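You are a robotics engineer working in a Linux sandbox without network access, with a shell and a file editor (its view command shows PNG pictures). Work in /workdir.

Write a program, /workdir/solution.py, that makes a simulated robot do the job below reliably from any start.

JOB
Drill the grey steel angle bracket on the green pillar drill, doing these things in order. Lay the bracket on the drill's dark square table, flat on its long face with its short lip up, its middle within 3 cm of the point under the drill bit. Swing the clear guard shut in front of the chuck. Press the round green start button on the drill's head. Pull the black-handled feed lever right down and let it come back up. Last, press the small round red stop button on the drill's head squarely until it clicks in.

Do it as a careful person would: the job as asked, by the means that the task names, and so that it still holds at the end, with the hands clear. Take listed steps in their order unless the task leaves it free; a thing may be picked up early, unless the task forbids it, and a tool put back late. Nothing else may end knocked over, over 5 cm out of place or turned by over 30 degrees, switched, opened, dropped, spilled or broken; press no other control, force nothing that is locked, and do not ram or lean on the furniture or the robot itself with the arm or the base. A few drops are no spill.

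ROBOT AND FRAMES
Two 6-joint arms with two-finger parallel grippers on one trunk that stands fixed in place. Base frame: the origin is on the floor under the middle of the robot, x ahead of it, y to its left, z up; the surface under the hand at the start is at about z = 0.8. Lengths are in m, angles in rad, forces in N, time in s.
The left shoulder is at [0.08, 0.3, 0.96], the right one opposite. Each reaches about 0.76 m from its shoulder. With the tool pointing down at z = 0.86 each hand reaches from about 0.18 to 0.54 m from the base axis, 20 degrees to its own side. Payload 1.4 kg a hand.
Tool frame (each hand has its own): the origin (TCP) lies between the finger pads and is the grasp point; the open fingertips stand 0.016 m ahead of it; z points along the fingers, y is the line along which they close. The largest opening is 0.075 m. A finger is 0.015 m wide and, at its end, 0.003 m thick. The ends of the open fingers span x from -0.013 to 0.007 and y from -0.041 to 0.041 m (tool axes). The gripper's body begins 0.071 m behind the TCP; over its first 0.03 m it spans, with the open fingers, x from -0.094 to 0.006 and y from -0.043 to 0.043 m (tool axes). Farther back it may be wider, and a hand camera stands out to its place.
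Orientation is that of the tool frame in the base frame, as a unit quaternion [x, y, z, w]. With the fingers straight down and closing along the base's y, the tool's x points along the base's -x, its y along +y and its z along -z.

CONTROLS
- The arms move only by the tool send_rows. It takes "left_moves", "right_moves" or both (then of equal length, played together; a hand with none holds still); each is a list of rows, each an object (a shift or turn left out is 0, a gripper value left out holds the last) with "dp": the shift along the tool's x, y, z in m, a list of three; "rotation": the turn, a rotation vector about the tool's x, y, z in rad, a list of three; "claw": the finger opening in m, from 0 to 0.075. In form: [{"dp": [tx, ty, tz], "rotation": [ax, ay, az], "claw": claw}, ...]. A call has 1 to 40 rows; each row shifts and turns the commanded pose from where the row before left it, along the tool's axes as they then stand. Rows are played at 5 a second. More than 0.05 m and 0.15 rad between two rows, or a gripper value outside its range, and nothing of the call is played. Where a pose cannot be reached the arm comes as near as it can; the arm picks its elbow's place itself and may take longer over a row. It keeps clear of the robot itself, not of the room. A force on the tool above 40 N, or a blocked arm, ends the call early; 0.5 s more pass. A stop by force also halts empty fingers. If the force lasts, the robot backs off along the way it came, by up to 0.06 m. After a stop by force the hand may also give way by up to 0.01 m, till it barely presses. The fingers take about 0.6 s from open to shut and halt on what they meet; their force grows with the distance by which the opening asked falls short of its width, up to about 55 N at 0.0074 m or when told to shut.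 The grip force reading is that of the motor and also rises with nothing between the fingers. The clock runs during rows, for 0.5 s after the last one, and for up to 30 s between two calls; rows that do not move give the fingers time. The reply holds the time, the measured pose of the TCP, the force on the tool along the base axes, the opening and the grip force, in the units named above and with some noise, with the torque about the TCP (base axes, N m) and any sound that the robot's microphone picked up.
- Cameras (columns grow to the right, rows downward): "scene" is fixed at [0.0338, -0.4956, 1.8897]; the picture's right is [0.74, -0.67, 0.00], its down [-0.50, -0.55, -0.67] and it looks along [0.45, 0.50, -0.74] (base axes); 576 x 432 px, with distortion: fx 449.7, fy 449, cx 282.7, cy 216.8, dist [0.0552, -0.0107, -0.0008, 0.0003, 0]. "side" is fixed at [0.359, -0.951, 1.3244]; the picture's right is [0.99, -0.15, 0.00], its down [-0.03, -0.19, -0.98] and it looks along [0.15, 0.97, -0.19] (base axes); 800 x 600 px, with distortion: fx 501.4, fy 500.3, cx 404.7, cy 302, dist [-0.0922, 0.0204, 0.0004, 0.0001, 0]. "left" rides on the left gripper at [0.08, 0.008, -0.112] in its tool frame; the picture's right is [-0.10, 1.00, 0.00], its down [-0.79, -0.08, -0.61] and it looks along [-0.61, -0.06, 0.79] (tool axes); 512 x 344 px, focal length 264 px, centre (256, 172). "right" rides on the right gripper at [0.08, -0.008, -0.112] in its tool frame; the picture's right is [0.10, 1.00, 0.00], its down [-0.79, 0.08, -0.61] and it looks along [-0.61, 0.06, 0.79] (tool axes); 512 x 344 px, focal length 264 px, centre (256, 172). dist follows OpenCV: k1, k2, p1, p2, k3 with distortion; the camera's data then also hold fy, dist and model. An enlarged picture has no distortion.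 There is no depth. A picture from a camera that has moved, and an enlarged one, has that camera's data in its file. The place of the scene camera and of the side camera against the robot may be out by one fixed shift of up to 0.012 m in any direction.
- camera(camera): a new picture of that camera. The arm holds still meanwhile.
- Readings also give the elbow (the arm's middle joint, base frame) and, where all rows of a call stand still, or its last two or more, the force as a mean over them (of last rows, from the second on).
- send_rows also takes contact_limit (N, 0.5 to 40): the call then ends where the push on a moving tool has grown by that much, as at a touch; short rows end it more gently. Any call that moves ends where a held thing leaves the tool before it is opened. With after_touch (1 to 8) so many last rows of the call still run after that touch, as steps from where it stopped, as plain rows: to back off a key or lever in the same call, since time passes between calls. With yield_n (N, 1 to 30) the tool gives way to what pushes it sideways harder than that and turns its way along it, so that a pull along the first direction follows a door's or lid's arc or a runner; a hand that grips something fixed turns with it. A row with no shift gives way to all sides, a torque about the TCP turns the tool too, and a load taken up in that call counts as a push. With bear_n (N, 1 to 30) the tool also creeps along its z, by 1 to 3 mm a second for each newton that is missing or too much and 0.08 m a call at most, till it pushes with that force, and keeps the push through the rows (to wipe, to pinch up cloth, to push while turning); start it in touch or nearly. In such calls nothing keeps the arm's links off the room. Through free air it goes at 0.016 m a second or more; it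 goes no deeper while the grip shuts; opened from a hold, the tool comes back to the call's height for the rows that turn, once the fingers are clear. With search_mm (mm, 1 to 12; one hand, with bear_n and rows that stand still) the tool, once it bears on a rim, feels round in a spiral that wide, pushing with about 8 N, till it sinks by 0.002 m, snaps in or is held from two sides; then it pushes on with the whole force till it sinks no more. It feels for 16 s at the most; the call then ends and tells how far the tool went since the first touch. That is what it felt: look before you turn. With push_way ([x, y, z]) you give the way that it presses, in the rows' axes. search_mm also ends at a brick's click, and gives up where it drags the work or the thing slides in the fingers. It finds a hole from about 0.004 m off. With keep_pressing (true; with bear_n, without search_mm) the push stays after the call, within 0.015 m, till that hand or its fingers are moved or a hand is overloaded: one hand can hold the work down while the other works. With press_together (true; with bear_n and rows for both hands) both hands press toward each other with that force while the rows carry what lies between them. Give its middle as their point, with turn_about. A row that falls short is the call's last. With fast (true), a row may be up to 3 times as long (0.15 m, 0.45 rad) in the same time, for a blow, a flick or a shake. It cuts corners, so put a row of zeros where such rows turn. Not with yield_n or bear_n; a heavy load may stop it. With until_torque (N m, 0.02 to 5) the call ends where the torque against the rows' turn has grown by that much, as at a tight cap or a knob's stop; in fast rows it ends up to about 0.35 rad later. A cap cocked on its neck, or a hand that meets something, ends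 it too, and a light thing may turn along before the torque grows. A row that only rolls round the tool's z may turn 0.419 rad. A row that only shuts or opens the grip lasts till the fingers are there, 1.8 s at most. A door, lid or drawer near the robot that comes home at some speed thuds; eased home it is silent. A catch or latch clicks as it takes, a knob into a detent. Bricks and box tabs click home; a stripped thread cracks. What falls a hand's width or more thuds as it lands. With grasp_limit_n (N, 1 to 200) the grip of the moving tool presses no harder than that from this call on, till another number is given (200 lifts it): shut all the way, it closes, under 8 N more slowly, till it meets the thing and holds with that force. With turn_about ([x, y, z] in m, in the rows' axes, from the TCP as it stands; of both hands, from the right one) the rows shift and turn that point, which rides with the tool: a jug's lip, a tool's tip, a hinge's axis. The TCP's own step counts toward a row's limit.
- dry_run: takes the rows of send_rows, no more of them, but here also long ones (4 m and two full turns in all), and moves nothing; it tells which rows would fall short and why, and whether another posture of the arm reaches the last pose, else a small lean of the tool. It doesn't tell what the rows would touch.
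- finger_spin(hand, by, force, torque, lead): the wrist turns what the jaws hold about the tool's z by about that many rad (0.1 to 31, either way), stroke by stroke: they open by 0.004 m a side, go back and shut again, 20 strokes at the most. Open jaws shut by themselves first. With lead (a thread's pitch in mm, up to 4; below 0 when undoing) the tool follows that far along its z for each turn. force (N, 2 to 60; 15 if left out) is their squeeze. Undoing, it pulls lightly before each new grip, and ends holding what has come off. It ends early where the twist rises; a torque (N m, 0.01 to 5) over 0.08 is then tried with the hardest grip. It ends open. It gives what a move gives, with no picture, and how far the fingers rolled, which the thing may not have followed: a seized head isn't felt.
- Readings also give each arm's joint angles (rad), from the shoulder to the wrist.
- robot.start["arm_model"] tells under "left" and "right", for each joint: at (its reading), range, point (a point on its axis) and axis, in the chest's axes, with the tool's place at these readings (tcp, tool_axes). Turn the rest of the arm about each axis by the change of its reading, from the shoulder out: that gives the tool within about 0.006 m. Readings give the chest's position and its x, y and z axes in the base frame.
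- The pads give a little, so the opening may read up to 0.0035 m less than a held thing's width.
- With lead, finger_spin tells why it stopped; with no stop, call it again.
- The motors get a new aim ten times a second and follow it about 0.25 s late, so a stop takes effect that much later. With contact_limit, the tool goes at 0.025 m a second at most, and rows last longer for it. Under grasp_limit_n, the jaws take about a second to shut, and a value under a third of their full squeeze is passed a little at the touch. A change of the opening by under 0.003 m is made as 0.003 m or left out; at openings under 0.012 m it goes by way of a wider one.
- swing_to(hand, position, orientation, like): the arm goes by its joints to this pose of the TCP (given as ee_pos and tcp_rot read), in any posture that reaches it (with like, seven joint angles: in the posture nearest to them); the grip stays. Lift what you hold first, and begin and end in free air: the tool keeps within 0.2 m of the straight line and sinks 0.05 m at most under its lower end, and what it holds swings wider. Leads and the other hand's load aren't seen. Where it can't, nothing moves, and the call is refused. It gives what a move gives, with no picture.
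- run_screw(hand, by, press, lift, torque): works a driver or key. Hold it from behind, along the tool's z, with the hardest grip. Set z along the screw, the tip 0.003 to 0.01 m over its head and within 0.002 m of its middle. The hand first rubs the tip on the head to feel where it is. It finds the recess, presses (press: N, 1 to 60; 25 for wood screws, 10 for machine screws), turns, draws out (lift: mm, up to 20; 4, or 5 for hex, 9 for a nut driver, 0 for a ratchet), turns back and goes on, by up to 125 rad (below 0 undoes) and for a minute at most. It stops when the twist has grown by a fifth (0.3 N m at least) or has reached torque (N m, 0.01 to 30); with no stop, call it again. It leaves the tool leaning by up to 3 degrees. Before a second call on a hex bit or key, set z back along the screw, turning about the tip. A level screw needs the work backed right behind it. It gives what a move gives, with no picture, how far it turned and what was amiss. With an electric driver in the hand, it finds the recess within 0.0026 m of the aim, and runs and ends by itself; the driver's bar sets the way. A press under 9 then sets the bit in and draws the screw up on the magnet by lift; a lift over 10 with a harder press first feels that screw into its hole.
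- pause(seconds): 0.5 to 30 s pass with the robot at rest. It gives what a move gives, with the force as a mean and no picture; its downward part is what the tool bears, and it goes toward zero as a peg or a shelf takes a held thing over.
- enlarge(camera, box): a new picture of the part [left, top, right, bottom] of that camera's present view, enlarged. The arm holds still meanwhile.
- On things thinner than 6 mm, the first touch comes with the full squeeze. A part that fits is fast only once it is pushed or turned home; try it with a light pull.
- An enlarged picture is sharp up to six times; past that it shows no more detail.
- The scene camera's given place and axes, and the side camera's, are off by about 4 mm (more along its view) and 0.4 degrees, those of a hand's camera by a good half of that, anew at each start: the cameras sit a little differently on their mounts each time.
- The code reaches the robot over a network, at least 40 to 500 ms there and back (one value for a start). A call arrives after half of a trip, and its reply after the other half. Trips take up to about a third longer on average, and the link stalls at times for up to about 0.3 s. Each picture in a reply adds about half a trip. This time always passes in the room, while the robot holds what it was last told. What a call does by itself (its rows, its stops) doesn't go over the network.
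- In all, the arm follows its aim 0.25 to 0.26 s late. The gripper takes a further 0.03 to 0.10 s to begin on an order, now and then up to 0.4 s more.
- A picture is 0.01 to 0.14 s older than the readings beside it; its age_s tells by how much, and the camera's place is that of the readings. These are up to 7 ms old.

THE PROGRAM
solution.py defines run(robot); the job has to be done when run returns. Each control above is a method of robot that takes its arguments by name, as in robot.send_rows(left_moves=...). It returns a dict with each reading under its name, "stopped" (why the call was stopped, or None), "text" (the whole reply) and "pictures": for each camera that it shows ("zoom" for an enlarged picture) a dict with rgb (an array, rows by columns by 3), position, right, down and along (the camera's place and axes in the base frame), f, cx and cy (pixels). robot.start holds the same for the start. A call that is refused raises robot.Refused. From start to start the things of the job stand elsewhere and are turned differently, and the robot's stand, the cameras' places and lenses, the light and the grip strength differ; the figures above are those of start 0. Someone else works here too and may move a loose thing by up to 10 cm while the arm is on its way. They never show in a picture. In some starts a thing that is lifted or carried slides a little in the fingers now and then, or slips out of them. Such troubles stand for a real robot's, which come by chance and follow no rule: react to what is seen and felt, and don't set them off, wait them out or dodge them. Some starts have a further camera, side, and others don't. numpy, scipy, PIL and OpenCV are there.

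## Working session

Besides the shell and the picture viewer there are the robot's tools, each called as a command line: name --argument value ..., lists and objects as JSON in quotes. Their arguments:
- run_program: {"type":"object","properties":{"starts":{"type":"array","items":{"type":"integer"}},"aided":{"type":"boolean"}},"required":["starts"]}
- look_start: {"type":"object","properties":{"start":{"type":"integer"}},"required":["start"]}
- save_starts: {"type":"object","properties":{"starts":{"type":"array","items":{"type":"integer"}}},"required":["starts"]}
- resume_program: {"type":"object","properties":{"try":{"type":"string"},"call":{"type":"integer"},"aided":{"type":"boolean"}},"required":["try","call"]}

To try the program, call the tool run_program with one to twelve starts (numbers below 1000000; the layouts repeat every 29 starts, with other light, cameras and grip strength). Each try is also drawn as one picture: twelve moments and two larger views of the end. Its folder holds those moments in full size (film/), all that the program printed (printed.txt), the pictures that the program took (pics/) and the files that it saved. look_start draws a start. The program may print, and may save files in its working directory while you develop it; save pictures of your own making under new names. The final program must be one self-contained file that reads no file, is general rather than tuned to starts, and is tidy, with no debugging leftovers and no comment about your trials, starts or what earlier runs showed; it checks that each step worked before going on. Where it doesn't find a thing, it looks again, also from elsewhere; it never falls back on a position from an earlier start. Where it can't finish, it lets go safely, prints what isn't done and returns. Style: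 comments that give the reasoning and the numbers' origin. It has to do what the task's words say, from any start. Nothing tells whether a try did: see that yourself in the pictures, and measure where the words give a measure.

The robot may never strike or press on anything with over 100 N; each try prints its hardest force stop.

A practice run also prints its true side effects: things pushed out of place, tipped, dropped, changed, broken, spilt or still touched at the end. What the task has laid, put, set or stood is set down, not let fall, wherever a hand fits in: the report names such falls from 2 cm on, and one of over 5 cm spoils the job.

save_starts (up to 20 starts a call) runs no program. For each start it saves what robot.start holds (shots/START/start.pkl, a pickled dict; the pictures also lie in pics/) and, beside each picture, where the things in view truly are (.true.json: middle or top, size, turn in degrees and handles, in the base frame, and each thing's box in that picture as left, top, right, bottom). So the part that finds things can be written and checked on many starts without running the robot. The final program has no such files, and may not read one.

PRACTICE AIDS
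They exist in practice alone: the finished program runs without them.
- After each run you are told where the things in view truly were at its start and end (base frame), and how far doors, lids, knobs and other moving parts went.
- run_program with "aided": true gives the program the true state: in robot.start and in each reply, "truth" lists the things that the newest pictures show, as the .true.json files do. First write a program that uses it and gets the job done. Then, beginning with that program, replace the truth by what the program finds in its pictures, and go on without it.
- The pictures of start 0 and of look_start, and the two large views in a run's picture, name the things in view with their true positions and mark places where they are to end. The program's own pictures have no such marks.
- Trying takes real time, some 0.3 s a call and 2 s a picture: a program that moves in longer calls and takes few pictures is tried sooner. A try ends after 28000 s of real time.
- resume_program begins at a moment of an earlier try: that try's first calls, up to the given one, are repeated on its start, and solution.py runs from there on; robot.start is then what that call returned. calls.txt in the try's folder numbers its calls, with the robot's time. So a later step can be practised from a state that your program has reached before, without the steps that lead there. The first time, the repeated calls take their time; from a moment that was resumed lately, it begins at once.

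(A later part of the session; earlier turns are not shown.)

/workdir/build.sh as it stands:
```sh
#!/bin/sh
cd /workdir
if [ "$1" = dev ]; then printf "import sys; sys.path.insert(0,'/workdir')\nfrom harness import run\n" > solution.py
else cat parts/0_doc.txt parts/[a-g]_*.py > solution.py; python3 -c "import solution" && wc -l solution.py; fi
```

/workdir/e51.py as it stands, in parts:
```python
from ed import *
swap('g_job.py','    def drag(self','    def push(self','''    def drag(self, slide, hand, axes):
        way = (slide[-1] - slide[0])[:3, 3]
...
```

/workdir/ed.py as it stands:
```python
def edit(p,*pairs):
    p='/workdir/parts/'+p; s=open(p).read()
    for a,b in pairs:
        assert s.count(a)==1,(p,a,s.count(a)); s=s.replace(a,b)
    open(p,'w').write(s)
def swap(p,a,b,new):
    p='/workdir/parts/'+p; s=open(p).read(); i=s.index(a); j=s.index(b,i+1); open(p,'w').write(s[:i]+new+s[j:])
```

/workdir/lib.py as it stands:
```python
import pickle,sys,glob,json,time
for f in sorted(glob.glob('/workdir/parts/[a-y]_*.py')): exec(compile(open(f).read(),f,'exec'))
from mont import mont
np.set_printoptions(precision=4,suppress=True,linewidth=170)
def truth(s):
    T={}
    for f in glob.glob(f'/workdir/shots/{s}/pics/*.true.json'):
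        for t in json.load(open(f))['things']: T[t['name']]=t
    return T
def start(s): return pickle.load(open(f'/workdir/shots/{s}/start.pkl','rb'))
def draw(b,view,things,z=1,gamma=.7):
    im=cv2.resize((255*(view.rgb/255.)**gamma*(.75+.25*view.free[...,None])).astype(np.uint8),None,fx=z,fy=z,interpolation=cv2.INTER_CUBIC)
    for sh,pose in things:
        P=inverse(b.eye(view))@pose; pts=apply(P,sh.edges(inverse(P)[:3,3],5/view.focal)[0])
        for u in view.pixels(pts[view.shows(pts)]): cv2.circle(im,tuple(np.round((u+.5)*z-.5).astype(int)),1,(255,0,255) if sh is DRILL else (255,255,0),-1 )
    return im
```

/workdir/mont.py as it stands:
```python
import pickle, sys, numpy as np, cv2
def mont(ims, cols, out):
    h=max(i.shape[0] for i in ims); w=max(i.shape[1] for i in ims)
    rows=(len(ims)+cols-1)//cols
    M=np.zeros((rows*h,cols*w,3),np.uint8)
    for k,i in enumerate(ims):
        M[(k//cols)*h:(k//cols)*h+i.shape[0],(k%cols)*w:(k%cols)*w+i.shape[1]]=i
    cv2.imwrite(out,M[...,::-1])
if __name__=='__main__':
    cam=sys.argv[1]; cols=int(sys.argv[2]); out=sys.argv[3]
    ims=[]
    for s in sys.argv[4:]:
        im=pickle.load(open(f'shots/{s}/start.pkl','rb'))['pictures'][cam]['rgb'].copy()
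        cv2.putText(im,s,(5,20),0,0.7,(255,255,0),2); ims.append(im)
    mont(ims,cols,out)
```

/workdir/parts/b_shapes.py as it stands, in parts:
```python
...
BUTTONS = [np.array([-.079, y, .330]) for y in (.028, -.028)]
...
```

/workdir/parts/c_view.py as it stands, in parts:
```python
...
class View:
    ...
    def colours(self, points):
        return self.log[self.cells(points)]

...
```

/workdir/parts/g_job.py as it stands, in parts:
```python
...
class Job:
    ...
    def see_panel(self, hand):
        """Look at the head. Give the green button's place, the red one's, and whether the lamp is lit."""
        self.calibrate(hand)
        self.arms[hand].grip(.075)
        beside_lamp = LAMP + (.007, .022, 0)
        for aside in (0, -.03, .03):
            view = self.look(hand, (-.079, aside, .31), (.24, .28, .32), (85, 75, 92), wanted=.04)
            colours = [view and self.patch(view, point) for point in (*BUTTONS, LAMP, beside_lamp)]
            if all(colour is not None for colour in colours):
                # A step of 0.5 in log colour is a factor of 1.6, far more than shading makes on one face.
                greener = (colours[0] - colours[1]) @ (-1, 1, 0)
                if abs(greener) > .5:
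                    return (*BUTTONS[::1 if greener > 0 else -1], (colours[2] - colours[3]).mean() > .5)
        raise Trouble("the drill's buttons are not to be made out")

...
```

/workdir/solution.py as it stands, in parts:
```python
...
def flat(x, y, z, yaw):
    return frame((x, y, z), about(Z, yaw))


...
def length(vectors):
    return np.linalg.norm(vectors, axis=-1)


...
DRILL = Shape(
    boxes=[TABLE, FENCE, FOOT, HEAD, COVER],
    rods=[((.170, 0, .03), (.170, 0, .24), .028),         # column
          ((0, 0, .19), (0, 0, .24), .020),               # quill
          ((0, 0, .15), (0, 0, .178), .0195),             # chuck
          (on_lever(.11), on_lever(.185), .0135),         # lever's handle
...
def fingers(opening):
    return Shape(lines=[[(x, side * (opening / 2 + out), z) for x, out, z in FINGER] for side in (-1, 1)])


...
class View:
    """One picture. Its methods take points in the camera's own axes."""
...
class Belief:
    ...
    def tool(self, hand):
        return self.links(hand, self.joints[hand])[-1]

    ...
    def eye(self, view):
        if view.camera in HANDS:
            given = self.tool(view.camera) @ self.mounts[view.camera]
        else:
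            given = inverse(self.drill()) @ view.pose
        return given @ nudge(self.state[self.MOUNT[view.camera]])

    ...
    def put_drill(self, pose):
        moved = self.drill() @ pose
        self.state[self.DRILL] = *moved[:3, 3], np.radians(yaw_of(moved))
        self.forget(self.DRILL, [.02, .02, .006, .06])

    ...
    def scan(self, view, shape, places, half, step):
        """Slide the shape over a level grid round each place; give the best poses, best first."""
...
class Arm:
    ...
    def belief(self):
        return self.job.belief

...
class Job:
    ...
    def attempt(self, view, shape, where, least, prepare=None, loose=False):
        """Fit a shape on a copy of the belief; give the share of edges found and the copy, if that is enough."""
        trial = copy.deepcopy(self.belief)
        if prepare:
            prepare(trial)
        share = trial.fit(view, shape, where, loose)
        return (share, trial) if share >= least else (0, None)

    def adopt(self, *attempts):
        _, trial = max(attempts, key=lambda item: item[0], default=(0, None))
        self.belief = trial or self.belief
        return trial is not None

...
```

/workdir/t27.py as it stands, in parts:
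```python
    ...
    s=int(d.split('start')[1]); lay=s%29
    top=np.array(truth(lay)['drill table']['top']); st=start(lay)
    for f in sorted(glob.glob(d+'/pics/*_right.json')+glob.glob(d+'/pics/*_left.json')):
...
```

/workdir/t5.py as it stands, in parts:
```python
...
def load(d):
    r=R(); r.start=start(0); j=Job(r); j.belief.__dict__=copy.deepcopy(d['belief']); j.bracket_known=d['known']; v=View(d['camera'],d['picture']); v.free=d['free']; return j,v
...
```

```bash
cd /workdir && python3 - <<'EOF'
import pickle,glob,numpy as np
for f in sorted(glob.glob('runs/*/calls.pkl')):
    try: log=pickle.load(open(f,'rb'))
    except Exception: continue
    for i,(n,k,o) in enumerate(log):
        if o.get('stopped') and 'left the tool' in o['stopped']:
            h='right' if 'right_moves' in k else 'left'
            print(f.split('/')[1],i,o['stopped'][:30],len(k[h+'_moves']))
            for n2,k2,o2 in log[i-5:i+2]:
                B=[t for t in (o2.get('truth') or []) if t['name']=='engine bracket']
                print('    ',n2,round(o2['time'],1),np.round(o2[h+'_ee_pos'],3),o2[h+'_gripper_width'],B and (B[0]['centre'],B[0]['yaw'],B[0]['tilt']),o2.get('heard',''))
EOF
```

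```text
011_start6 123 stopped in row 1 (right hand): 1
     send_rows 208.5 [ 0.501 -0.15   1.224] 0.0305 ([0.64, -0.052, 0.935], 92.0, 0) 
     send_rows 209.4 [ 0.502 -0.149  1.209] 0.0305 ([0.64, -0.052, 0.935], 92.0, 0) 
     send_rows 210.3 [ 0.502 -0.15   1.198] 0.0305 ([0.64, -0.052, 0.935], 92.0, 0) 
     send_rows 211.3 [ 0.504 -0.15   1.184] 0.0305 ([0.64, -0.052, 0.935], 92.0, 0) 
     send_rows 212.2 [ 0.507 -0.15   1.17 ] 0.0305 ([0.64, -0.052, 0.935], 92.0, 0) 
     send_rows 215.0 [ 0.512 -0.155  1.093] 0.0 ([0.64, -0.052, 0.935], 92.0, 0) 
     send_rows 216.4 [ 0.512 -0.155  1.093] 0.0599 ([0.64, -0.052, 0.935], 92.0, 0) 
011_start6 158 stopped in row 1 (right hand): 1
     send_rows 251.9 [ 0.521 -0.149  1.139] 0.03 ([0.64, -0.052, 0.935], 92.0, 0) 
     send_rows 252.9 [ 0.529 -0.149  1.125] 0.03 ([0.64, -0.052, 0.935], 92.0, 0) 
     send_rows 253.8 [ 0.535 -0.149  1.118] 0.03 ([0.64, -0.052, 0.935], 92.0, 0) 
     send_rows 254.7 [ 0.539 -0.148  1.114] 0.03 ([0.64, -0.052, 0.935], 92.0, 0) 
     send_rows 255.6 [ 0.544 -0.147  1.108] 0.0297 ([0.64, -0.052, 0.935], 92.0, 0) 
     send_rows 258.3 [ 0.557 -0.16   1.009] 0.0 ([0.64, -0.052, 0.935], 92.0, 0) 
     send_rows 259.8 [ 0.557 -0.16   1.009] 0.0599 ([0.64, -0.052, 0.935], 92.0, 0) 
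012_start6 119 stopped in row 4 (right hand): 4
     send_rows 204.3 [ 0.518 -0.145  1.29 ] 0.0302 ([0.64, -0.052, 0.935], 92.0, 0) 
     send_rows 206.2 [ 0.517 -0.148  1.293] 0.03 ([0.64, -0.052, 0.935], 92.0, 0) 
     send_rows 209.4 [ 0.512 -0.15   1.28 ] 0.0325 ([0.64, -0.052, 0.935], 92.0, 0) 
     send_rows 212.2 [ 0.504 -0.151  1.253] 0.0339 ([0.64, -0.052, 0.935], 92.0, 0) 
     send_rows 214.4 [ 0.499 -0.149  1.174] 0.033 ([0.64, -0.052, 0.935], 92.0, 0) 
     send_rows 217.6 [ 0.503 -0.15   1.108] 0.0 ([0.64, -0.052, 0.935], 92.0, 0) 
     send_rows 219.1 [ 0.504 -0.15   1.108] 0.0599 ([0.64, -0.052, 0.935], 92.0, 0) 
012_start6 149 stopped in row 1 (right hand): 1
     send_rows 252.9 [ 0.504 -0.15   1.248] 0.035 ([0.64, -0.052, 0.935], 92.0, 0) 
     send_rows 253.9 [ 0.501 -0.149  1.232] 0.0353 ([0.64, -0.052, 0.935], 92.0, 0) 
     send_rows 254.8 [ 0.501 -0.15   1.218] 0.0353 ([0.64, -0.052, 0.935], 92.0, 0) 
     send_rows 255.7 [ 0.5   -0.15   1.202] 0.035 ([0.64, -0.052, 0.935], 92.0, 0) 
     send_rows 256.6 [ 0.501 -0.15   1.19 ] 0.035 ([0.64, -0.052, 0.935], 92.0, 0) 
     send_rows 258.5 [ 0.51  -0.147  1.102] 0.0162 ([0.64, -0.052, 0.935], 92.0, 0) 
     send_rows 260.0 [ 0.54  -0.149  1.114] 0.0 ([0.64, -0.052, 0.935], 92.0, 0) 
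014_start10 149 stopped in row 2 (right hand): 2
     send_rows 261.9 [ 0.505 -0.097  1.201] 0.0297 ([0.64, 0.0, 0.935], 92.0, 0) 
     send_rows 262.7 [ 0.505 -0.098  1.22 ] 0.0297 ([0.64, 0.0, 0.935], 92.0, 0) 
     send_rows 263.6 [ 0.506 -0.098  1.24 ] 0.0294 ([0.64, 0.0, 0.935], 92.0, 0) 
     send_rows 265.0 [ 0.512 -0.1    1.261] 0.0294 ([0.64, 0.0, 0.935], 92.0, 0) 
     send_rows 265.8 [ 0.521 -0.1    1.284] 0.029 ([0.64, 0.0, 0.935], 92.0, 0) 
     send_rows 267.8 [ 0.531 -0.103  1.311] 0.0154 ([0.64, 0.0, 0.935], 92.0, 0) 
     send_rows 269.2 [ 0.531 -0.103  1.311] 0.0745 ([0.64, 0.0, 0.935], 92.0, 0) 
014_start17 155 stopped in row 1 (right hand): 1
     send_rows 248.0 [ 0.552 -0.049  1.172] 0.0297 ([0.694, 0.054, 0.935], 92.0, 0) 
     send_rows 248.8 [ 0.547 -0.047  1.188] 0.0297 ([0.694, 0.054, 0.935], 92.0, 0) 
     send_rows 249.5 [ 0.545 -0.048  1.203] 0.0297 ([0.694, 0.054, 0.935], 92.0, 0) 
     send_rows 250.3 [ 0.546 -0.048  1.222] 0.0297 ([0.694, 0.054, 0.935], 92.0, 0) 
     send_rows 251.1 [ 0.549 -0.048  1.246] 0.029 ([0.694, 0.054, 0.935], 92.0, 0) 
     send_rows 252.0 [ 0.551 -0.051  1.244] 0.0198 ([0.694, 0.054, 0.935], 92.0, 0) 
     send_rows 253.3 [ 0.551 -0.049  1.242] 0.075 ([0.694, 0.054, 0.935], 92.0, 0) 
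015_start1 45 stopped in row 5 (right hand): 5
     send_rows 72.0 [ 0.64  -0.155  0.848] 0.0359 ([0.648, -0.199, 0.815], 89.0, 0) 
     send_rows 73.3 [ 0.646 -0.157  0.836] 0.0359 ([0.648, -0.199, 0.815], 89.0, 0) 
     send_rows 74.7 [ 0.646 -0.158  0.836] 0.0076 ([0.648, -0.199, 0.815], 89.0, 0) 
     send_rows 76.6 [ 0.651 -0.156  0.848] 0.0076 ([0.654, -0.197, 0.824], 90.0, 1) 
     send_rows 77.7 [ 0.65  -0.156  0.847] 0.0076 ([0.652, -0.197, 0.823], 89.0, 1) 
     send_rows 79.5 [ 0.623 -0.158  0.907] 0.0 ([0.615, -0.18, 0.815], 111.0, 0) 
     send_rows 80.8 [ 0.623 -0.158  0.907] 0.0359 ([0.615, -0.18, 0.815], 111.0, 0) 
015_start1 212 stopped in row 1 (right hand): 1
     send_rows 383.9 [ 0.561 -0.1    1.295] 0.0294 ([0.692, 0.0, 0.935], 92.0, 0) 
     send_rows 384.8 [ 0.555 -0.1    1.282] 0.0294 ([0.692, 0.0, 0.935], 92.0, 0) 
     send_rows 385.7 [ 0.551 -0.1    1.27 ] 0.0294 ([0.692, 0.0, 0.935], 92.0, 0) 
     send_rows 386.6 [ 0.548 -0.1    1.259] 0.0297 ([0.692, 0.0, 0.935], 92.0, 0) 
     send_rows 387.6 [ 0.546 -0.1    1.25 ] 0.0297 ([0.692, 0.0, 0.935], 92.0, 0) 
     send_rows 390.3 [ 0.546 -0.101  1.223] 0.0 ([0.692, 0.0, 0.935], 92.0, 0) 
     send_rows 391.8 [ 0.546 -0.101  1.223] 0.0751 ([0.692, 0.0, 0.935], 92.0, 0) 
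021_start1 210 stopped in row 1 (right hand): 1
     send_rows 345.6 [ 0.556 -0.098  1.178] 0.0297 ([0.691, 0.001, 0.935], 93.0, 0) 
     send_rows 346.5 [ 0.552 -0.097  1.19 ] 0.0297 ([0.691, 0.001, 0.935], 93.0, 0) 
     send_rows 347.4 [ 0.549 -0.098  1.204] 0.0297 ([0.691, 0.001, 0.935], 93.0, 0) 
     send_rows 348.3 [ 0.549 -0.098  1.222] 0.0297 ([0.691, 0.001, 0.935], 93.0, 0) 
     send_rows 349.3 [ 0.55  -0.098  1.24 ] 0.0294 ([0.691, 0.001, 0.935], 93.0, 0) 
     send_rows 351.8 [ 0.554 -0.1    1.256] 0.0095 ([0.691, 0.001, 0.935], 93.0, 0) 
     send_rows 353.3 [ 0.554 -0.099  1.256] 0.0751 ([0.691, 0.001, 0.935], 93.0, 0) 
021_start3 175 stopped in row 1 (right hand): 1
     send_rows 269.4 [ 0.518 -0.05   1.285] 0.0296 ([0.643, 0.05, 0.935], 91.0, 0) 
     send_rows 270.2 [ 0.513 -0.05   1.273] 0.0296 ([0.643, 0.05, 0.935], 91.0, 0) 
     send_rows 271.0 [ 0.509 -0.05   1.261] 0.0296 ([0.643, 0.05, 0.935], 91.0, 0) 
     send_rows 271.8 [ 0.506 -0.05   1.25 ] 0.0296 ([0.643, 0.05, 0.935], 91.0, 0) 
     send_rows 272.6 [ 0.504 -0.049  1.24 ] 0.0296 ([0.643, 0.05, 0.935], 91.0, 0) 
     send_rows 274.1 [ 0.509 -0.051  1.198] 0.0109 ([0.643, 0.05, 0.935], 91.0, 0) 
     send_rows 275.5 [ 0.509 -0.05   1.198] 0.0751 ([0.643, 0.05, 0.935], 91.0, 0) 
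022_start12 188 stopped in row 1 (right hand): 1
     send_rows 313.7 [ 0.55  -0.103  1.154] 0.03 ([0.698, -0.002, 0.935], 89.0, 0) 
     send_rows 314.8 [ 0.559 -0.103  1.139] 0.03 ([0.698, -0.002, 0.935], 89.0, 0) 
     send_rows 315.8 [ 0.566 -0.103  1.127] 0.03 ([0.699, -0.001, 0.935], 90.0, 0) 
     send_rows 316.8 [ 0.574 -0.103  1.119] 0.0297 ([0.7, 0.0, 0.935], 93.0, 0) 
     send_rows 318.7 [ 0.581 -0.102  1.112] 0.0295 ([0.7, 0.0, 0.935], 95.0, 0) 
     send_rows 321.6 [ 0.604 -0.109  1.039] 0.0 ([0.7, 0.0, 0.935], 95.0, 0) 
     send_rows 323.2 [ 0.604 -0.109  1.038] 0.075 ([0.7, 0.0, 0.935], 95.0, 0) 
022_start12 231 stopped in row 3 (right hand): 3
     send_rows 373.6 [ 0.572 -0.103  1.12 ] 0.03 ([0.7, 0.0, 0.935], 95.0, 0) 
     send_rows 375.1 [ 0.58  -0.102  1.113] 0.0295 ([0.7, 0.0, 0.935], 95.0, 0) 
     send_rows 376.6 [ 0.585 -0.102  1.107] 0.0288 ([0.7, 0.0, 0.935], 95.0, 0) 
     send_rows 377.6 [ 0.592 -0.1    1.1  ] 0.0279 ([0.7, 0.0, 0.935], 95.0, 0) 
     send_rows 379.2 [ 0.603 -0.098  1.085] 0.0245 ([0.7, 0.0, 0.935], 95.0, 0) 
     send_rows 381.8 [ 0.593 -0.102  1.076] 0.0 ([0.7, 0.0, 0.935], 95.0, 0) 
     send_rows 383.4 [ 0.593 -0.102  1.076] 0.0749 ([0.7, 0.0, 0.935], 95.0, 0) 
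022_start24 147 stopped in row 1 (right hand): 1
     send_rows 258.8 [ 0.498 -0.099  1.208] 0.0304 ([0.646, -0.002, 0.935], 91.0, 0) 
     send_rows 259.9 [ 0.498 -0.099  1.228] 0.0301 ([0.646, -0.002, 0.935], 91.0, 0) 
     send_rows 260.9 [ 0.5   -0.099  1.248] 0.03 ([0.646, -0.002, 0.935], 91.0, 0) 
     send_rows 262.1 [ 0.505 -0.1    1.267] 0.0298 ([0.646, -0.002, 0.935], 91.0, 0) 
     send_rows 263.2 [ 0.514 -0.101  1.29 ] 0.0293 ([0.646, -0.002, 0.935], 91.0, 0) 
     send_rows 264.8 [ 0.524 -0.102  1.315] 0.0172 ([0.646, -0.002, 0.935], 91.0, 0) 
     send_rows 266.5 [ 0.524 -0.102  1.315] 0.0746 ([0.646, -0.002, 0.935], 91.0, 0) 
025_start87 155 stopped in row 1 (right hand): 1
     send_rows 278.1 [ 0.513 -0.046  1.171] 0.0303 ([0.643, 0.049, 0.935], 90.0, 0) 
     send_rows 279.2 [ 0.511 -0.047  1.19 ] 0.0303 ([0.643, 0.049, 0.935], 90.0, 0) 
     send_rows 280.3 [ 0.51  -0.046  1.21 ] 0.0301 ([0.643, 0.049, 0.935], 90.0, 0) 
     send_rows 281.4 [ 0.513 -0.047  1.232] 0.0298 ([0.643, 0.049, 0.935], 90.0, 0) 
     send_rows 282.4 [ 0.518 -0.048  1.253] 0.0292 ([0.643, 0.049, 0.935], 90.0, 0) 
     send_rows 284.7 [ 0.525 -0.048  1.274] 0.0022 ([0.643, 0.049, 0.935], 90.0, 0) 
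     send_rows 286.4 [ 0.525 -0.048  1.274] 0.0748 ([0.643, 0.049, 0.935], 90.0, 0) 
028_start11 156 stopped in row 1 (right hand): 1
     send_rows 250.2 [ 0.553 -0.098  1.18 ] 0.0304 ([0.692, 0.0, 0.935], 89.0, 0) 
     send_rows 251.0 [ 0.551 -0.098  1.196] 0.0304 ([0.692, 0.0, 0.935], 89.0, 0) 
     send_rows 251.9 [ 0.551 -0.099  1.218] 0.0301 ([0.692, 0.0, 0.935], 89.0, 0) 
     send_rows 252.7 [ 0.553 -0.1    1.239] 0.0298 ([0.692, 0.0, 0.935], 89.0, 0) 
     send_rows 254.1 [ 0.558 -0.1    1.259] 0.0291 ([0.692, 0.0, 0.935], 89.0, 0) 
     send_rows 256.3 [ 0.565 -0.099  1.276] 0.013 ([0.692, 0.0, 0.935], 89.0, 0) 
     send_rows 257.7 [ 0.565 -0.098  1.276] 0.0601 ([0.692, 0.0, 0.935], 89.0, 0) 
028_start14 160 stopped in row 1 (right hand): 1
     send_rows 271.2 [ 0.57  -0.098  1.146] 0.0304 ([0.691, -0.001, 0.935], 90.0, 0) 
     send_rows 272.0 [ 0.565 -0.098  1.163] 0.0304 ([0.691, -0.001, 0.935], 90.0, 0) 
     send_rows 272.8 [ 0.562 -0.098  1.186] 0.0304 ([0.691, -0.001, 0.935], 90.0, 0) 
     send_rows 273.7 [ 0.562 -0.098  1.212] 0.0301 ([0.691, -0.001, 0.935], 90.0, 0) 
     send_rows 274.5 [ 0.566 -0.098  1.234] 0.0295 ([0.691, -0.001, 0.935], 90.0, 0) 
     send_rows 276.4 [ 0.574 -0.094  1.234] 0.0065 ([0.691, -0.001, 0.935], 90.0, 0) 
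     send_rows 278.1 [ 0.574 -0.094  1.234] 0.0598 ([0.691, -0.001, 0.935], 90.0, 0) 
036_start138 229 stopped in row 5 (left hand):  5
     send_rows 346.9 [ 0.456 -0.138  0.841] 0.036 ([0.473, -0.166, 0.815], 108.0, 0) 
     send_rows 348.1 [ 0.455 -0.135  0.832] 0.036 ([0.473, -0.166, 0.815], 108.0, 0) 
     send_rows 349.4 [ 0.455 -0.135  0.832] 0.0076 ([0.474, -0.167, 0.815], 107.0, 0) 
     send_rows 351.3 [ 0.456 -0.134  0.836] 0.0076 ([0.473, -0.166, 0.817], 107.0, 0) 
     send_rows 352.4 [ 0.454 -0.134  0.842] 0.0076 ([0.473, -0.165, 0.822], 107.0, 1) 
     send_rows 354.4 [ 0.413 -0.153  0.88 ] 0.0 ([0.462, -0.167, 0.815], 108.0, 0) 
     send_rows 355.7 [ 0.413 -0.152  0.88 ] 0.036 ([0.462, -0.167, 0.815], 108.0, 0) 
037_start139 40 stopped in row 5 (right hand): 5
     send_rows 68.5 [ 0.63  -0.279  0.817] 0.036 ([0.626, -0.317, 0.815], 90.0, 0) 
     send_rows 69.6 [ 0.629 -0.278  0.816] 0.036 ([0.626, -0.317, 0.815], 90.0, 0) 
     send_rows 71.1 [ 0.628 -0.278  0.816] 0.0077 ([0.626, -0.316, 0.815], 90.0, 0) 
     send_rows 73.2 [ 0.629 -0.279  0.82 ] 0.0077 ([0.627, -0.316, 0.818], 90.0, 0) 
     send_rows 74.4 [ 0.628 -0.279  0.827] 0.0077 ([0.626, -0.316, 0.825], 90.0, 0) 
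     send_rows 76.4 [ 0.601 -0.28   0.889] 0.0 ([0.606, -0.304, 0.815], 95.0, 0) 
     send_rows 77.8 [ 0.601 -0.28   0.889] 0.036 ([0.606, -0.304, 0.815], 95.0, 0) 
052_start727985 28 stopped in row 5 (right hand): 5
     send_rows 49.9 [ 0.512 -0.185  0.821] 0.036 ([0.526, -0.222, 0.815], 114.0, 0) 
     send_rows 51.0 [ 0.512 -0.185  0.821] 0.036 ([0.526, -0.222, 0.815], 114.0, 0) 
     send_rows 52.0 [ 0.511 -0.186  0.82 ] 0.036 ([0.526, -0.222, 0.815], 114.0, 0) 
     send_rows 53.3 [ 0.511 -0.185  0.82 ] 0.0076 ([0.526, -0.223, 0.815], 113.0, 0) 
     send_rows 55.2 [ 0.511 -0.186  0.829] 0.0076 ([0.526, -0.223, 0.824], 114.0, 0) 
     send_rows 57.3 [ 0.486 -0.199  0.885] 0.0 ([0.491, -0.216, 0.815], 126.0, 0) 
     send_rows 58.8 [ 0.486 -0.199  0.885] 0.036 ([0.491, -0.216, 0.815], 126.0, 0) 
058_start144 275 stopped in row 1 (right hand): 1
     send_rows 437.0 [0.468 0.107 1.183] 0.0302 ([0.592, 0.198, 0.935], 89.0, 0) 
     send_rows 437.8 [0.468 0.106 1.203] 0.03 ([0.592, 0.198, 0.935], 89.0, 0) 
     send_rows 438.7 [0.472 0.106 1.226] 0.0293 ([0.592, 0.198, 0.935], 89.0, 0) 
     send_rows 439.5 [0.478 0.107 1.249] 0.0285 ([0.592, 0.198, 0.935], 89.0, 0) 
     send_rows 440.2 [0.487 0.106 1.269] 0.0285 ([0.592, 0.198, 0.935], 89.0, 0) 
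     send_rows 442.1 [0.498 0.104 1.293] 0.0005 ([0.592, 0.198, 0.935], 89.0, 0) 
     send_rows 443.5 [0.499 0.103 1.293] 0.06 ([0.592, 0.198, 0.935], 89.0, 0) 
058_start202 266 stopped in row 1 (right hand): 1
     send_rows 508.0 [0.465 0.107 1.18 ] 0.0304 ([0.591, 0.197, 0.935], 89.0, 0) 
     send_rows 509.0 [0.465 0.107 1.201] 0.0299 ([0.591, 0.197, 0.935], 89.0, 0) 
     send_rows 510.1 [0.469 0.106 1.223] 0.0294 ([0.591, 0.197, 0.935], 89.0, 0) 
     send_rows 511.6 [0.476 0.106 1.25 ] 0.0283 ([0.591, 0.197, 0.935], 89.0, 0) 
     send_rows 512.7 [0.485 0.106 1.269] 0.0283 ([0.591, 0.197, 0.935], 89.0, 0) 
     send_rows 514.4 [0.495 0.104 1.292] 0.0096 ([0.591, 0.197, 0.935], 89.0, 0) 
     send_rows 516.0 [0.495 0.104 1.292] 0.0598 ([0.591, 0.197, 0.935], 89.0, 0) 
```

```bash
cd /workdir && python3 - <<'EOF'
from ed import *
edit('g_job.py',('''                    return (*BUTTONS[::1 if greener > 0 else -1], (colours[2] - colours[3]).mean() > .5)
''','''                    # The lamp is darker than the paint beside it by 0.2 or more, and lit it is brighter by over 0.3.
                    return (*BUTTONS[::1 if greener > 0 else -1], (colours[2] - colours[3]).mean() > .05)
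'''))
import pickle,glob,collections
c=collections.Counter()
for f in sorted(glob.glob('runs/05*/calls.pkl')):
    for n,k,o in pickle.load(open(f,'rb')):
        if o.get('heard'): c[str(o['heard'])[:80]]+=1
print(c)
EOF
```

```text
Counter({'click': 66})
```

save_starts --starts '[70000,70001,70002,70003,70004,70005,70006,70007,70008,70009,70010,70011,70012,70013,70014,70015,70016,70017,70018,70019]'

```text
shots/70000: start.pkl, pics/000_scene.true.json, pics/000_right.true.json, pics/000_left.true.json, pics/000_side.true.json
shots/70001: start.pkl, pics/000_scene.true.json, pics/000_right.true.json, pics/000_left.true.json, pics/000_side.true.json
shots/70002: start.pkl, pics/000_scene.true.json, pics/000_right.true.json, pics/000_left.true.json, pics/000_side.true.json
shots/70003: start.pkl, pics/000_scene.true.json, pics/000_right.true.json, pics/000_left.true.json, pics/000_side.true.json
shots/70004: start.pkl, pics/000_scene.true.json, pics/000_right.true.json, pics/000_left.true.json, pics/000_side.true.json
shots/70005: start.pkl, pics/000_scene.true.json, pics/000_right.true.json, pics/000_left.true.json, pics/000_side.true.json
shots/70006: start.pkl, pics/000_scene.true.json, pics/000_right.true.json, pics/000_left.true.json, pics/000_side.true.json
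shots/70007: start.pkl, pics/000_scene.true.json, pics/000_right.true.json, pics/000_left.true.json, pics/000_side.true.json
shots/70008: start.pkl, pics/000_scene.true.json, pics/000_right.true.json, pics/000_left.true.json, pics/000_side.true.json
shots/70009: start.pkl, pics/000_scene.true.json, pics/000_right.true.json, pics/000_left.true.json, pics/000_side.true.json
shots/70010: start.pkl, pics/000_scene.true.json, pics/000_right.true.json, pics/000_left.true.json, pics/000_side.true.json
shots/70011: start.pkl, pics/000_scene.true.json, pics/000_right.true.json, pics/000_left.true.json, pics/000_side.true.json
shots/70012: start.pkl, pics/000_scene.true.json, pics/000_right.true.json, pics/000_left.true.json, pics/000_side.true.json
shots/70013: start.pkl, pics/000_scene.true.json, pics/000_right.true.json, pics/000_left.true.json, pics/000_side.true.json
shots/70014: start.pkl, pics/000_scene.true.json, pics/000_right.true.json, pics/000_left.true.json, pics/000_side.true.json
shots/70015: start.pkl, pics/000_scene.true.json, pics/000_right.true.json, pics/000_left.true.json, pics/000_side.true.json
shots/70016: start.pkl, pics/000_scene.true.json, pics/000_right.true.json, pics/000_left.true.json, pics/000_side.true.json
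shots/70017: start.pkl, pics/000_scene.true.json, pics/000_right.true.json, pics/000_left.true.json, pics/000_side.true.json
shots/70018: start.pkl, pics/000_scene.true.json, pics/000_right.true.json, pics/000_left.true.json, pics/000_side.true.json
shots/70019: start.pkl, pics/000_scene.true.json, pics/000_right.true.json, pics/000_left.true.json, pics/000_side.true.json
```

save_starts --starts '[70020,70021,70022,70023,70024,70025,70026,70027,70028,70029,70030,70031,70032,70033,70034,70035,70036,70037,70038,70039]'

```text
shots/70020: start.pkl, pics/000_scene.true.json, pics/000_right.true.json, pics/000_left.true.json, pics/000_side.true.json
shots/70021: start.pkl, pics/000_scene.true.json, pics/000_right.true.json, pics/000_left.true.json, pics/000_side.true.json
shots/70022: start.pkl, pics/000_scene.true.json, pics/000_right.true.json, pics/000_left.true.json, pics/000_side.true.json
shots/70023: start.pkl, pics/000_scene.true.json, pics/000_right.true.json, pics/000_left.true.json, pics/000_side.true.json
shots/70024: start.pkl, pics/000_scene.true.json, pics/000_right.true.json, pics/000_left.true.json, pics/000_side.true.json
shots/70025: start.pkl, pics/000_scene.true.json, pics/000_right.true.json, pics/000_left.true.json, pics/000_side.true.json
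shots/70026: start.pkl, pics/000_scene.true.json, pics/000_right.true.json, pics/000_left.true.json, pics/000_side.true.json
shots/70027: start.pkl, pics/000_scene.true.json, pics/000_right.true.json, pics/000_left.true.json, pics/000_side.true.json
shots/70028: start.pkl, pics/000_scene.true.json, pics/000_right.true.json, pics/000_left.true.json, pics/000_side.true.json
shots/70029: start.pkl, pics/000_scene.true.json, pics/000_right.true.json, pics/000_left.true.json, pics/000_side.true.json
shots/70030: start.pkl, pics/000_scene.true.json, pics/000_right.true.json, pics/000_left.true.json, pics/000_side.true.json
shots/70031: start.pkl, pics/000_scene.true.json, pics/000_right.true.json, pics/000_left.true.json, pics/000_side.true.json
shots/70032: start.pkl, pics/000_scene.true.json, pics/000_right.true.json, pics/000_left.true.json, pics/000_side.true.json
shots/70033: start.pkl, pics/000_scene.true.json, pics/000_right.true.json, pics/000_left.true.json, pics/000_side.true.json
shots/70034: start.pkl, pics/000_scene.true.json, pics/000_right.true.json, pics/000_left.true.json, pics/000_side.true.json
shots/70035: start.pkl, pics/000_scene.true.json, pics/000_right.true.json, pics/000_left.true.json, pics/000_side.true.json
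shots/70036: start.pkl, pics/000_scene.true.json, pics/000_right.true.json, pics/000_left.true.json, pics/000_side.true.json
shots/70037: start.pkl, pics/000_scene.true.json, pics/000_right.true.json, pics/000_left.true.json, pics/000_side.true.json
shots/70038: start.pkl, pics/000_scene.true.json, pics/000_right.true.json, pics/000_left.true.json, pics/000_side.true.json
shots/70039: start.pkl, pics/000_scene.true.json, pics/000_right.true.json, pics/000_left.true.json, pics/000_side.true.json
```

save_starts --starts '[70040,70041,70042,70043,70044,70045,70046,70047,70048,70049,70050,70051,70052,70053,70054,70055,70056,70057,70058,70059]'

```text
shots/70040: start.pkl, pics/000_scene.true.json, pics/000_right.true.json, pics/000_left.true.json, pics/000_side.true.json
shots/70041: start.pkl, pics/000_scene.true.json, pics/000_right.true.json, pics/000_left.true.json, pics/000_side.true.json
shots/70042: start.pkl, pics/000_scene.true.json, pics/000_right.true.json, pics/000_left.true.json, pics/000_side.true.json
shots/70043: start.pkl, pics/000_scene.true.json, pics/000_right.true.json, pics/000_left.true.json, pics/000_side.true.json
shots/70044: start.pkl, pics/000_scene.true.json, pics/000_right.true.json, pics/000_left.true.json, pics/000_side.true.json
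shots/70045: start.pkl, pics/000_scene.true.json, pics/000_right.true.json, pics/000_left.true.json, pics/000_side.true.json
shots/70046: start.pkl, pics/000_scene.true.json, pics/000_right.true.json, pics/000_left.true.json, pics/000_side.true.json
shots/70047: start.pkl, pics/000_scene.true.json, pics/000_right.true.json, pics/000_left.true.json, pics/000_side.true.json
shots/70048: start.pkl, pics/000_scene.true.json, pics/000_right.true.json, pics/000_left.true.json, pics/000_side.true.json
shots/70049: start.pkl, pics/000_scene.true.json, pics/000_right.true.json, pics/000_left.true.json, pics/000_side.true.json
shots/70050: start.pkl, pics/000_scene.true.json, pics/000_right.true.json, pics/000_left.true.json, pics/000_side.true.json
shots/70051: start.pkl, pics/000_scene.true.json, pics/000_right.true.json, pics/000_left.true.json, pics/000_side.true.json
shots/70052: start.pkl, pics/000_scene.true.json, pics/000_right.true.json, pics/000_left.true.json, pics/000_side.true.json
shots/70053: start.pkl, pics/000_scene.true.json, pics/000_right.true.json, pics/000_left.true.json, pics/000_side.true.json
shots/70054: start.pkl, pics/000_scene.true.json, pics/000_right.true.json, pics/000_left.true.json, pics/000_side.true.json
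shots/70055: start.pkl, pics/000_scene.true.json, pics/000_right.true.json, pics/000_left.true.json, pics/000_side.true.json
shots/70056: start.pkl, pics/000_scene.true.json, pics/000_right.true.json, pics/000_left.true.json, pics/000_side.true.json
shots/70057: start.pkl, pics/000_scene.true.json, pics/000_right.true.json, pics/000_left.true.json, pics/000_side.true.json
shots/70058: start.pkl, pics/000_scene.true.json, pics/000_right.true.json, pics/000_left.true.json, pics/000_side.true.json
shots/70059: start.pkl, pics/000_scene.true.json, pics/000_right.true.json, pics/000_left.true.json, pics/000_side.true.json
```

save_starts --starts '[70060,70061,70062,70063,70064,70065,70066,70067,70068,70069,70070,70071,70072,70073,70074,70075,70076,70077,70078,70079]'

```text
shots/70060: start.pkl, pics/000_scene.true.json, pics/000_right.true.json, pics/000_left.true.json, pics/000_side.true.json
shots/70061: start.pkl, pics/000_scene.true.json, pics/000_right.true.json, pics/000_left.true.json, pics/000_side.true.json
shots/70062: start.pkl, pics/000_scene.true.json, pics/000_right.true.json, pics/000_left.true.json, pics/000_side.true.json
shots/70063: start.pkl, pics/000_scene.true.json, pics/000_right.true.json, pics/000_left.true.json, pics/000_side.true.json
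shots/70064: start.pkl, pics/000_scene.true.json, pics/000_right.true.json, pics/000_left.true.json, pics/000_side.true.json
shots/70065: start.pkl, pics/000_scene.true.json, pics/000_right.true.json, pics/000_left.true.json, pics/000_side.true.json
shots/70066: start.pkl, pics/000_scene.true.json, pics/000_right.true.json, pics/000_left.true.json, pics/000_side.true.json
shots/70067: start.pkl, pics/000_scene.true.json, pics/000_right.true.json, pics/000_left.true.json, pics/000_side.true.json
shots/70068: start.pkl, pics/000_scene.true.json, pics/000_right.true.json, pics/000_left.true.json, pics/000_side.true.json
shots/70069: start.pkl, pics/000_scene.true.json, pics/000_right.true.json, pics/000_left.true.json, pics/000_side.true.json
shots/70070: start.pkl, pics/000_scene.true.json, pics/000_right.true.json, pics/000_left.true.json, pics/000_side.true.json
shots/70071: start.pkl, pics/000_scene.true.json, pics/000_right.true.json, pics/000_left.true.json, pics/000_side.true.json
shots/70072: start.pkl, pics/000_scene.true.json, pics/000_right.true.json, pics/000_left.true.json, pics/000_side.true.json
shots/70073: start.pkl, pics/000_scene.true.json, pics/000_right.true.json, pics/000_left.true.json, pics/000_side.true.json
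shots/70074: start.pkl, pics/000_scene.true.json, pics/000_right.true.json, pics/000_left.true.json, pics/000_side.true.json
shots/70075: start.pkl, pics/000_scene.true.json, pics/000_right.true.json, pics/000_left.true.json, pics/000_side.true.json
shots/70076: start.pkl, pics/000_scene.true.json, pics/000_right.true.json, pics/000_left.true.json, pics/000_side.true.json
shots/70077: start.pkl, pics/000_scene.true.json, pics/000_right.true.json, pics/000_left.true.json, pics/000_side.true.json
shots/70078: start.pkl, pics/000_scene.true.json, pics/000_right.true.json, pics/000_left.true.json, pics/000_side.true.json
shots/70079: start.pkl, pics/000_scene.true.json, pics/000_right.true.json, pics/000_left.true.json, pics/000_side.true.json
```

save_starts --starts '[70080,70081,70082,70083,70084,70085,70086,70087,70088,70089,70090,70091,70092,70093,70094,70095,70096,70097,70098,70099]'

```text
shots/70080: start.pkl, pics/000_scene.true.json, pics/000_right.true.json, pics/000_left.true.json, pics/000_side.true.json
shots/70081: start.pkl, pics/000_scene.true.json, pics/000_right.true.json, pics/000_left.true.json, pics/000_side.true.json
shots/70082: start.pkl, pics/000_scene.true.json, pics/000_right.true.json, pics/000_left.true.json, pics/000_side.true.json
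shots/70083: start.pkl, pics/000_scene.true.json, pics/000_right.true.json, pics/000_left.true.json, pics/000_side.true.json
shots/70084: start.pkl, pics/000_scene.true.json, pics/000_right.true.json, pics/000_left.true.json, pics/000_side.true.json
shots/70085: start.pkl, pics/000_scene.true.json, pics/000_right.true.json, pics/000_left.true.json, pics/000_side.true.json
shots/70086: start.pkl, pics/000_scene.true.json, pics/000_right.true.json, pics/000_left.true.json, pics/000_side.true.json
shots/70087: start.pkl, pics/000_scene.true.json, pics/000_right.true.json, pics/000_left.true.json, pics/000_side.true.json
shots/70088: start.pkl, pics/000_scene.true.json, pics/000_right.true.json, pics/000_left.true.json, pics/000_side.true.json
shots/70089: start.pkl, pics/000_scene.true.json, pics/000_right.true.json, pics/000_left.true.json, pics/000_side.true.json
shots/70090: start.pkl, pics/000_scene.true.json, pics/000_right.true.json, pics/000_left.true.json, pics/000_side.true.json
shots/70091: start.pkl, pics/000_scene.true.json, pics/000_right.true.json, pics/000_left.true.json, pics/000_side.true.json
shots/70092: start.pkl, pics/000_scene.true.json, pics/000_right.true.json, pics/000_left.true.json, pics/000_side.true.json
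shots/70093: start.pkl, pics/000_scene.true.json, pics/000_right.true.json, pics/000_left.true.json, pics/000_side.true.json
shots/70094: start.pkl, pics/000_scene.true.json, pics/000_right.true.json, pics/000_left.true.json, pics/000_side.true.json
shots/70095: start.pkl, pics/000_scene.true.json, pics/000_right.true.json, pics/000_left.true.json, pics/000_side.true.json
shots/70096: start.pkl, pics/000_scene.true.json, pics/000_right.true.json, pics/000_left.true.json, pics/000_side.true.json
shots/70097: start.pkl, pics/000_scene.true.json, pics/000_right.true.json, pics/000_left.true.json, pics/000_side.true.json
shots/70098: start.pkl, pics/000_scene.true.json, pics/000_right.true.json, pics/000_left.true.json, pics/000_side.true.json
shots/70099: start.pkl, pics/000_scene.true.json, pics/000_right.true.json, pics/000_left.true.json, pics/000_side.true.json
```

```bash
cd /workdir && cat > t28.py <<'EOF'
from lib import *
def stats(rgb):
    f=rgb.astype(np.float32); g=f.mean(2)
    noise=np.median(np.abs(g-cv2.medianBlur(g,3))[g<200])
    gr=np.hypot(cv2.Sobel(g,-1,1,0),cv2.Sobel(g,-1,0,1))
    lap=np.abs(cv2.Laplacian(g,-1)); m=gr>np.percentile(gr,98)
    return np.median(g),(f.max(2)>=254).mean(),noise,lap[m].mean()/gr[m].mean(),np.log(f[...,0].mean()/f[...,1].mean()),np.log(f[...,2].mean()/f[...,1].mean())
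R={}
for s in list(range(40))+list(range(70000,70100)):
    st=start(s); R[s]={c:stats(p['rgb']) for c,p in st['pictures'].items()}
p=lambda f:np.array(__import__('PIL.Image').Image.open(f).convert('RGB'))
R[51018]={c:stats(p(f'runs/059_start51018/pics/000_{c}.png')) for c in ('left','right','scene','side')}
print('no side',sum('side' not in r for r in R.values()))
for c in ('right','left','scene'):
    for k,n in enumerate(('median','sat','noise','sharp','r/g','b/g')):
        o=sorted(R,key=lambda s:R[s][c][k])
        print(c,n,' '.join('%d:%.2f'%(s,R[s][c][k]) for s in o[:3]),'| med %.2f |'%R[o[70]][c][k],' '.join('%d:%.2f'%(s,R[s][c][k]) for s in o[-3:]),'| 51018 %.2f'%R[51018][c][k])
EOF
python3 t28.py
```

```text
no side 0
right median 70055:74.33 70028:75.67 70069:77.33 | med 93.00 | 70054:121.67 8:128.33 51018:159.33 | 51018 159.33
right sat 0:0.00 1:0.00 6:0.00 | med 0.00 | 70054:0.01 19:0.01 51018:0.02 | 51018 0.02
right noise 21:0.33 23:0.33 25:0.33 | med 0.33 | 70085:1.00 70092:1.00 70094:1.00 | 51018 0.33
right sharp 70027:0.07 70028:0.07 21:0.07 | med 0.14 | 70090:0.28 70086:0.29 70034:0.29 | 51018 0.10
right r/g 70063:-0.31 28:-0.30 70034:-0.30 | med -0.19 | 70013:-0.09 51018:-0.08 70099:-0.05 | 51018 -0.08
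right b/g 70077:-0.16 70099:-0.15 36:-0.14 | med -0.07 | 8:-0.02 70006:-0.00 70076:-0.00 | 51018 -0.11
left median 70097:70.33 70057:72.67 70001:78.67 | med 94.33 | 70040:115.00 1:117.33 39:118.00 | 51018 96.33
left sat 0:0.00 2:0.00 3:0.00 | med 0.00 | 1:0.01 39:0.01 8:0.02 | 51018 0.00
left noise 7:0.33 10:0.33 17:0.33 | med 0.33 | 70085:1.00 70092:1.00 70094:1.00 | 51018 0.67
left sharp 70056:0.06 27:0.06 70055:0.07 | med 0.14 | 70020:0.29 70004:0.29 70047:0.29 | 51018 0.12
left r/g 5:-0.29 70090:-0.29 70030:-0.28 | med -0.21 | 70037:-0.10 70095:-0.07 70094:-0.04 | 51018 -0.24
left b/g 70094:-0.15 70050:-0.14 70037:-0.13 | med -0.08 | 70090:-0.04 70030:-0.03 33:-0.02 | 51018 -0.06
scene median 70010:82.67 70093:82.67 70038:85.67 | med 99.33 | 70047:124.33 70019:125.67 70014:129.00 | 51018 109.33
scene sat 0:0.00 2:0.00 4:0.00 | med 0.02 | 70098:0.05 70034:0.05 70054:0.06 | 51018 0.04
scene noise 7:0.33 70034:0.33 70081:0.33 | med 0.67 | 70095:1.00 70098:1.00 16:1.33 | 51018 0.33
scene sharp 70096:0.10 70029:0.10 2:0.10 | med 0.16 | 70084:0.21 70093:0.21 70042:0.22 | 51018 0.20
scene r/g 70020:-0.18 70042:-0.17 70055:-0.17 | med -0.11 | 70013:-0.03 33:0.04 70034:0.07 | 51018 -0.15
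scene b/g 70034:-0.20 7:-0.15 70019:-0.14 | med -0.07 | 70025:-0.03 11:-0.02 70083:-0.02 | 51018 -0.05
```

```bash
cd /workdir && ./build.sh && cp solution.py keep/v10.py && ./build.sh dev && cat > t29.py <<'EOF'
from lib import *
class R:
    def __init__(s,st): s.start=st
out=open('t29.txt','w')
for s in range(70000,70100):
    st=start(s); top=np.array(truth(s)['drill table']['top']); line=str(s)
    for cam in ('scene',):
        j=Job(R(st)); self=j
        places = [flat(x, y, 0, yaw) for x in np.arange(-.2, .21, .1) for y in np.arange(-.4, .41, .1) for yaw in range(-30, 31, 6)]
        view=View(cam,st['pictures'][cam])
        at=[self.attempt(view, DRILL, lambda belief: np.eye(4), 0, lambda b: b.put_drill(pose)) for pose in self.belief.scan(view, DRILL, places, .048, .008)[:5]]
        self.adopt(*at)
        line+=' %s q%.2f err %.0f'%(cam,max(a[0] for a in at),1000*length(j.belief.state[:3]-top))
    for hand,arm in j.arms.items():
        view = View(hand, st["pictures"][hand])
        line+=' %s %.2f'%(hand[0],self.attempt(view, fingers(arm.width), lambda belief: belief.tool(hand), 0)[0])
    print(line,file=out,flush=True)
EOF
(OMP_NUM_THREADS=1 nohup python3 t29.py >t29.log 2>&1 &) ; sleep 1; echo started
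```

```text
1653 solution.py
started
```

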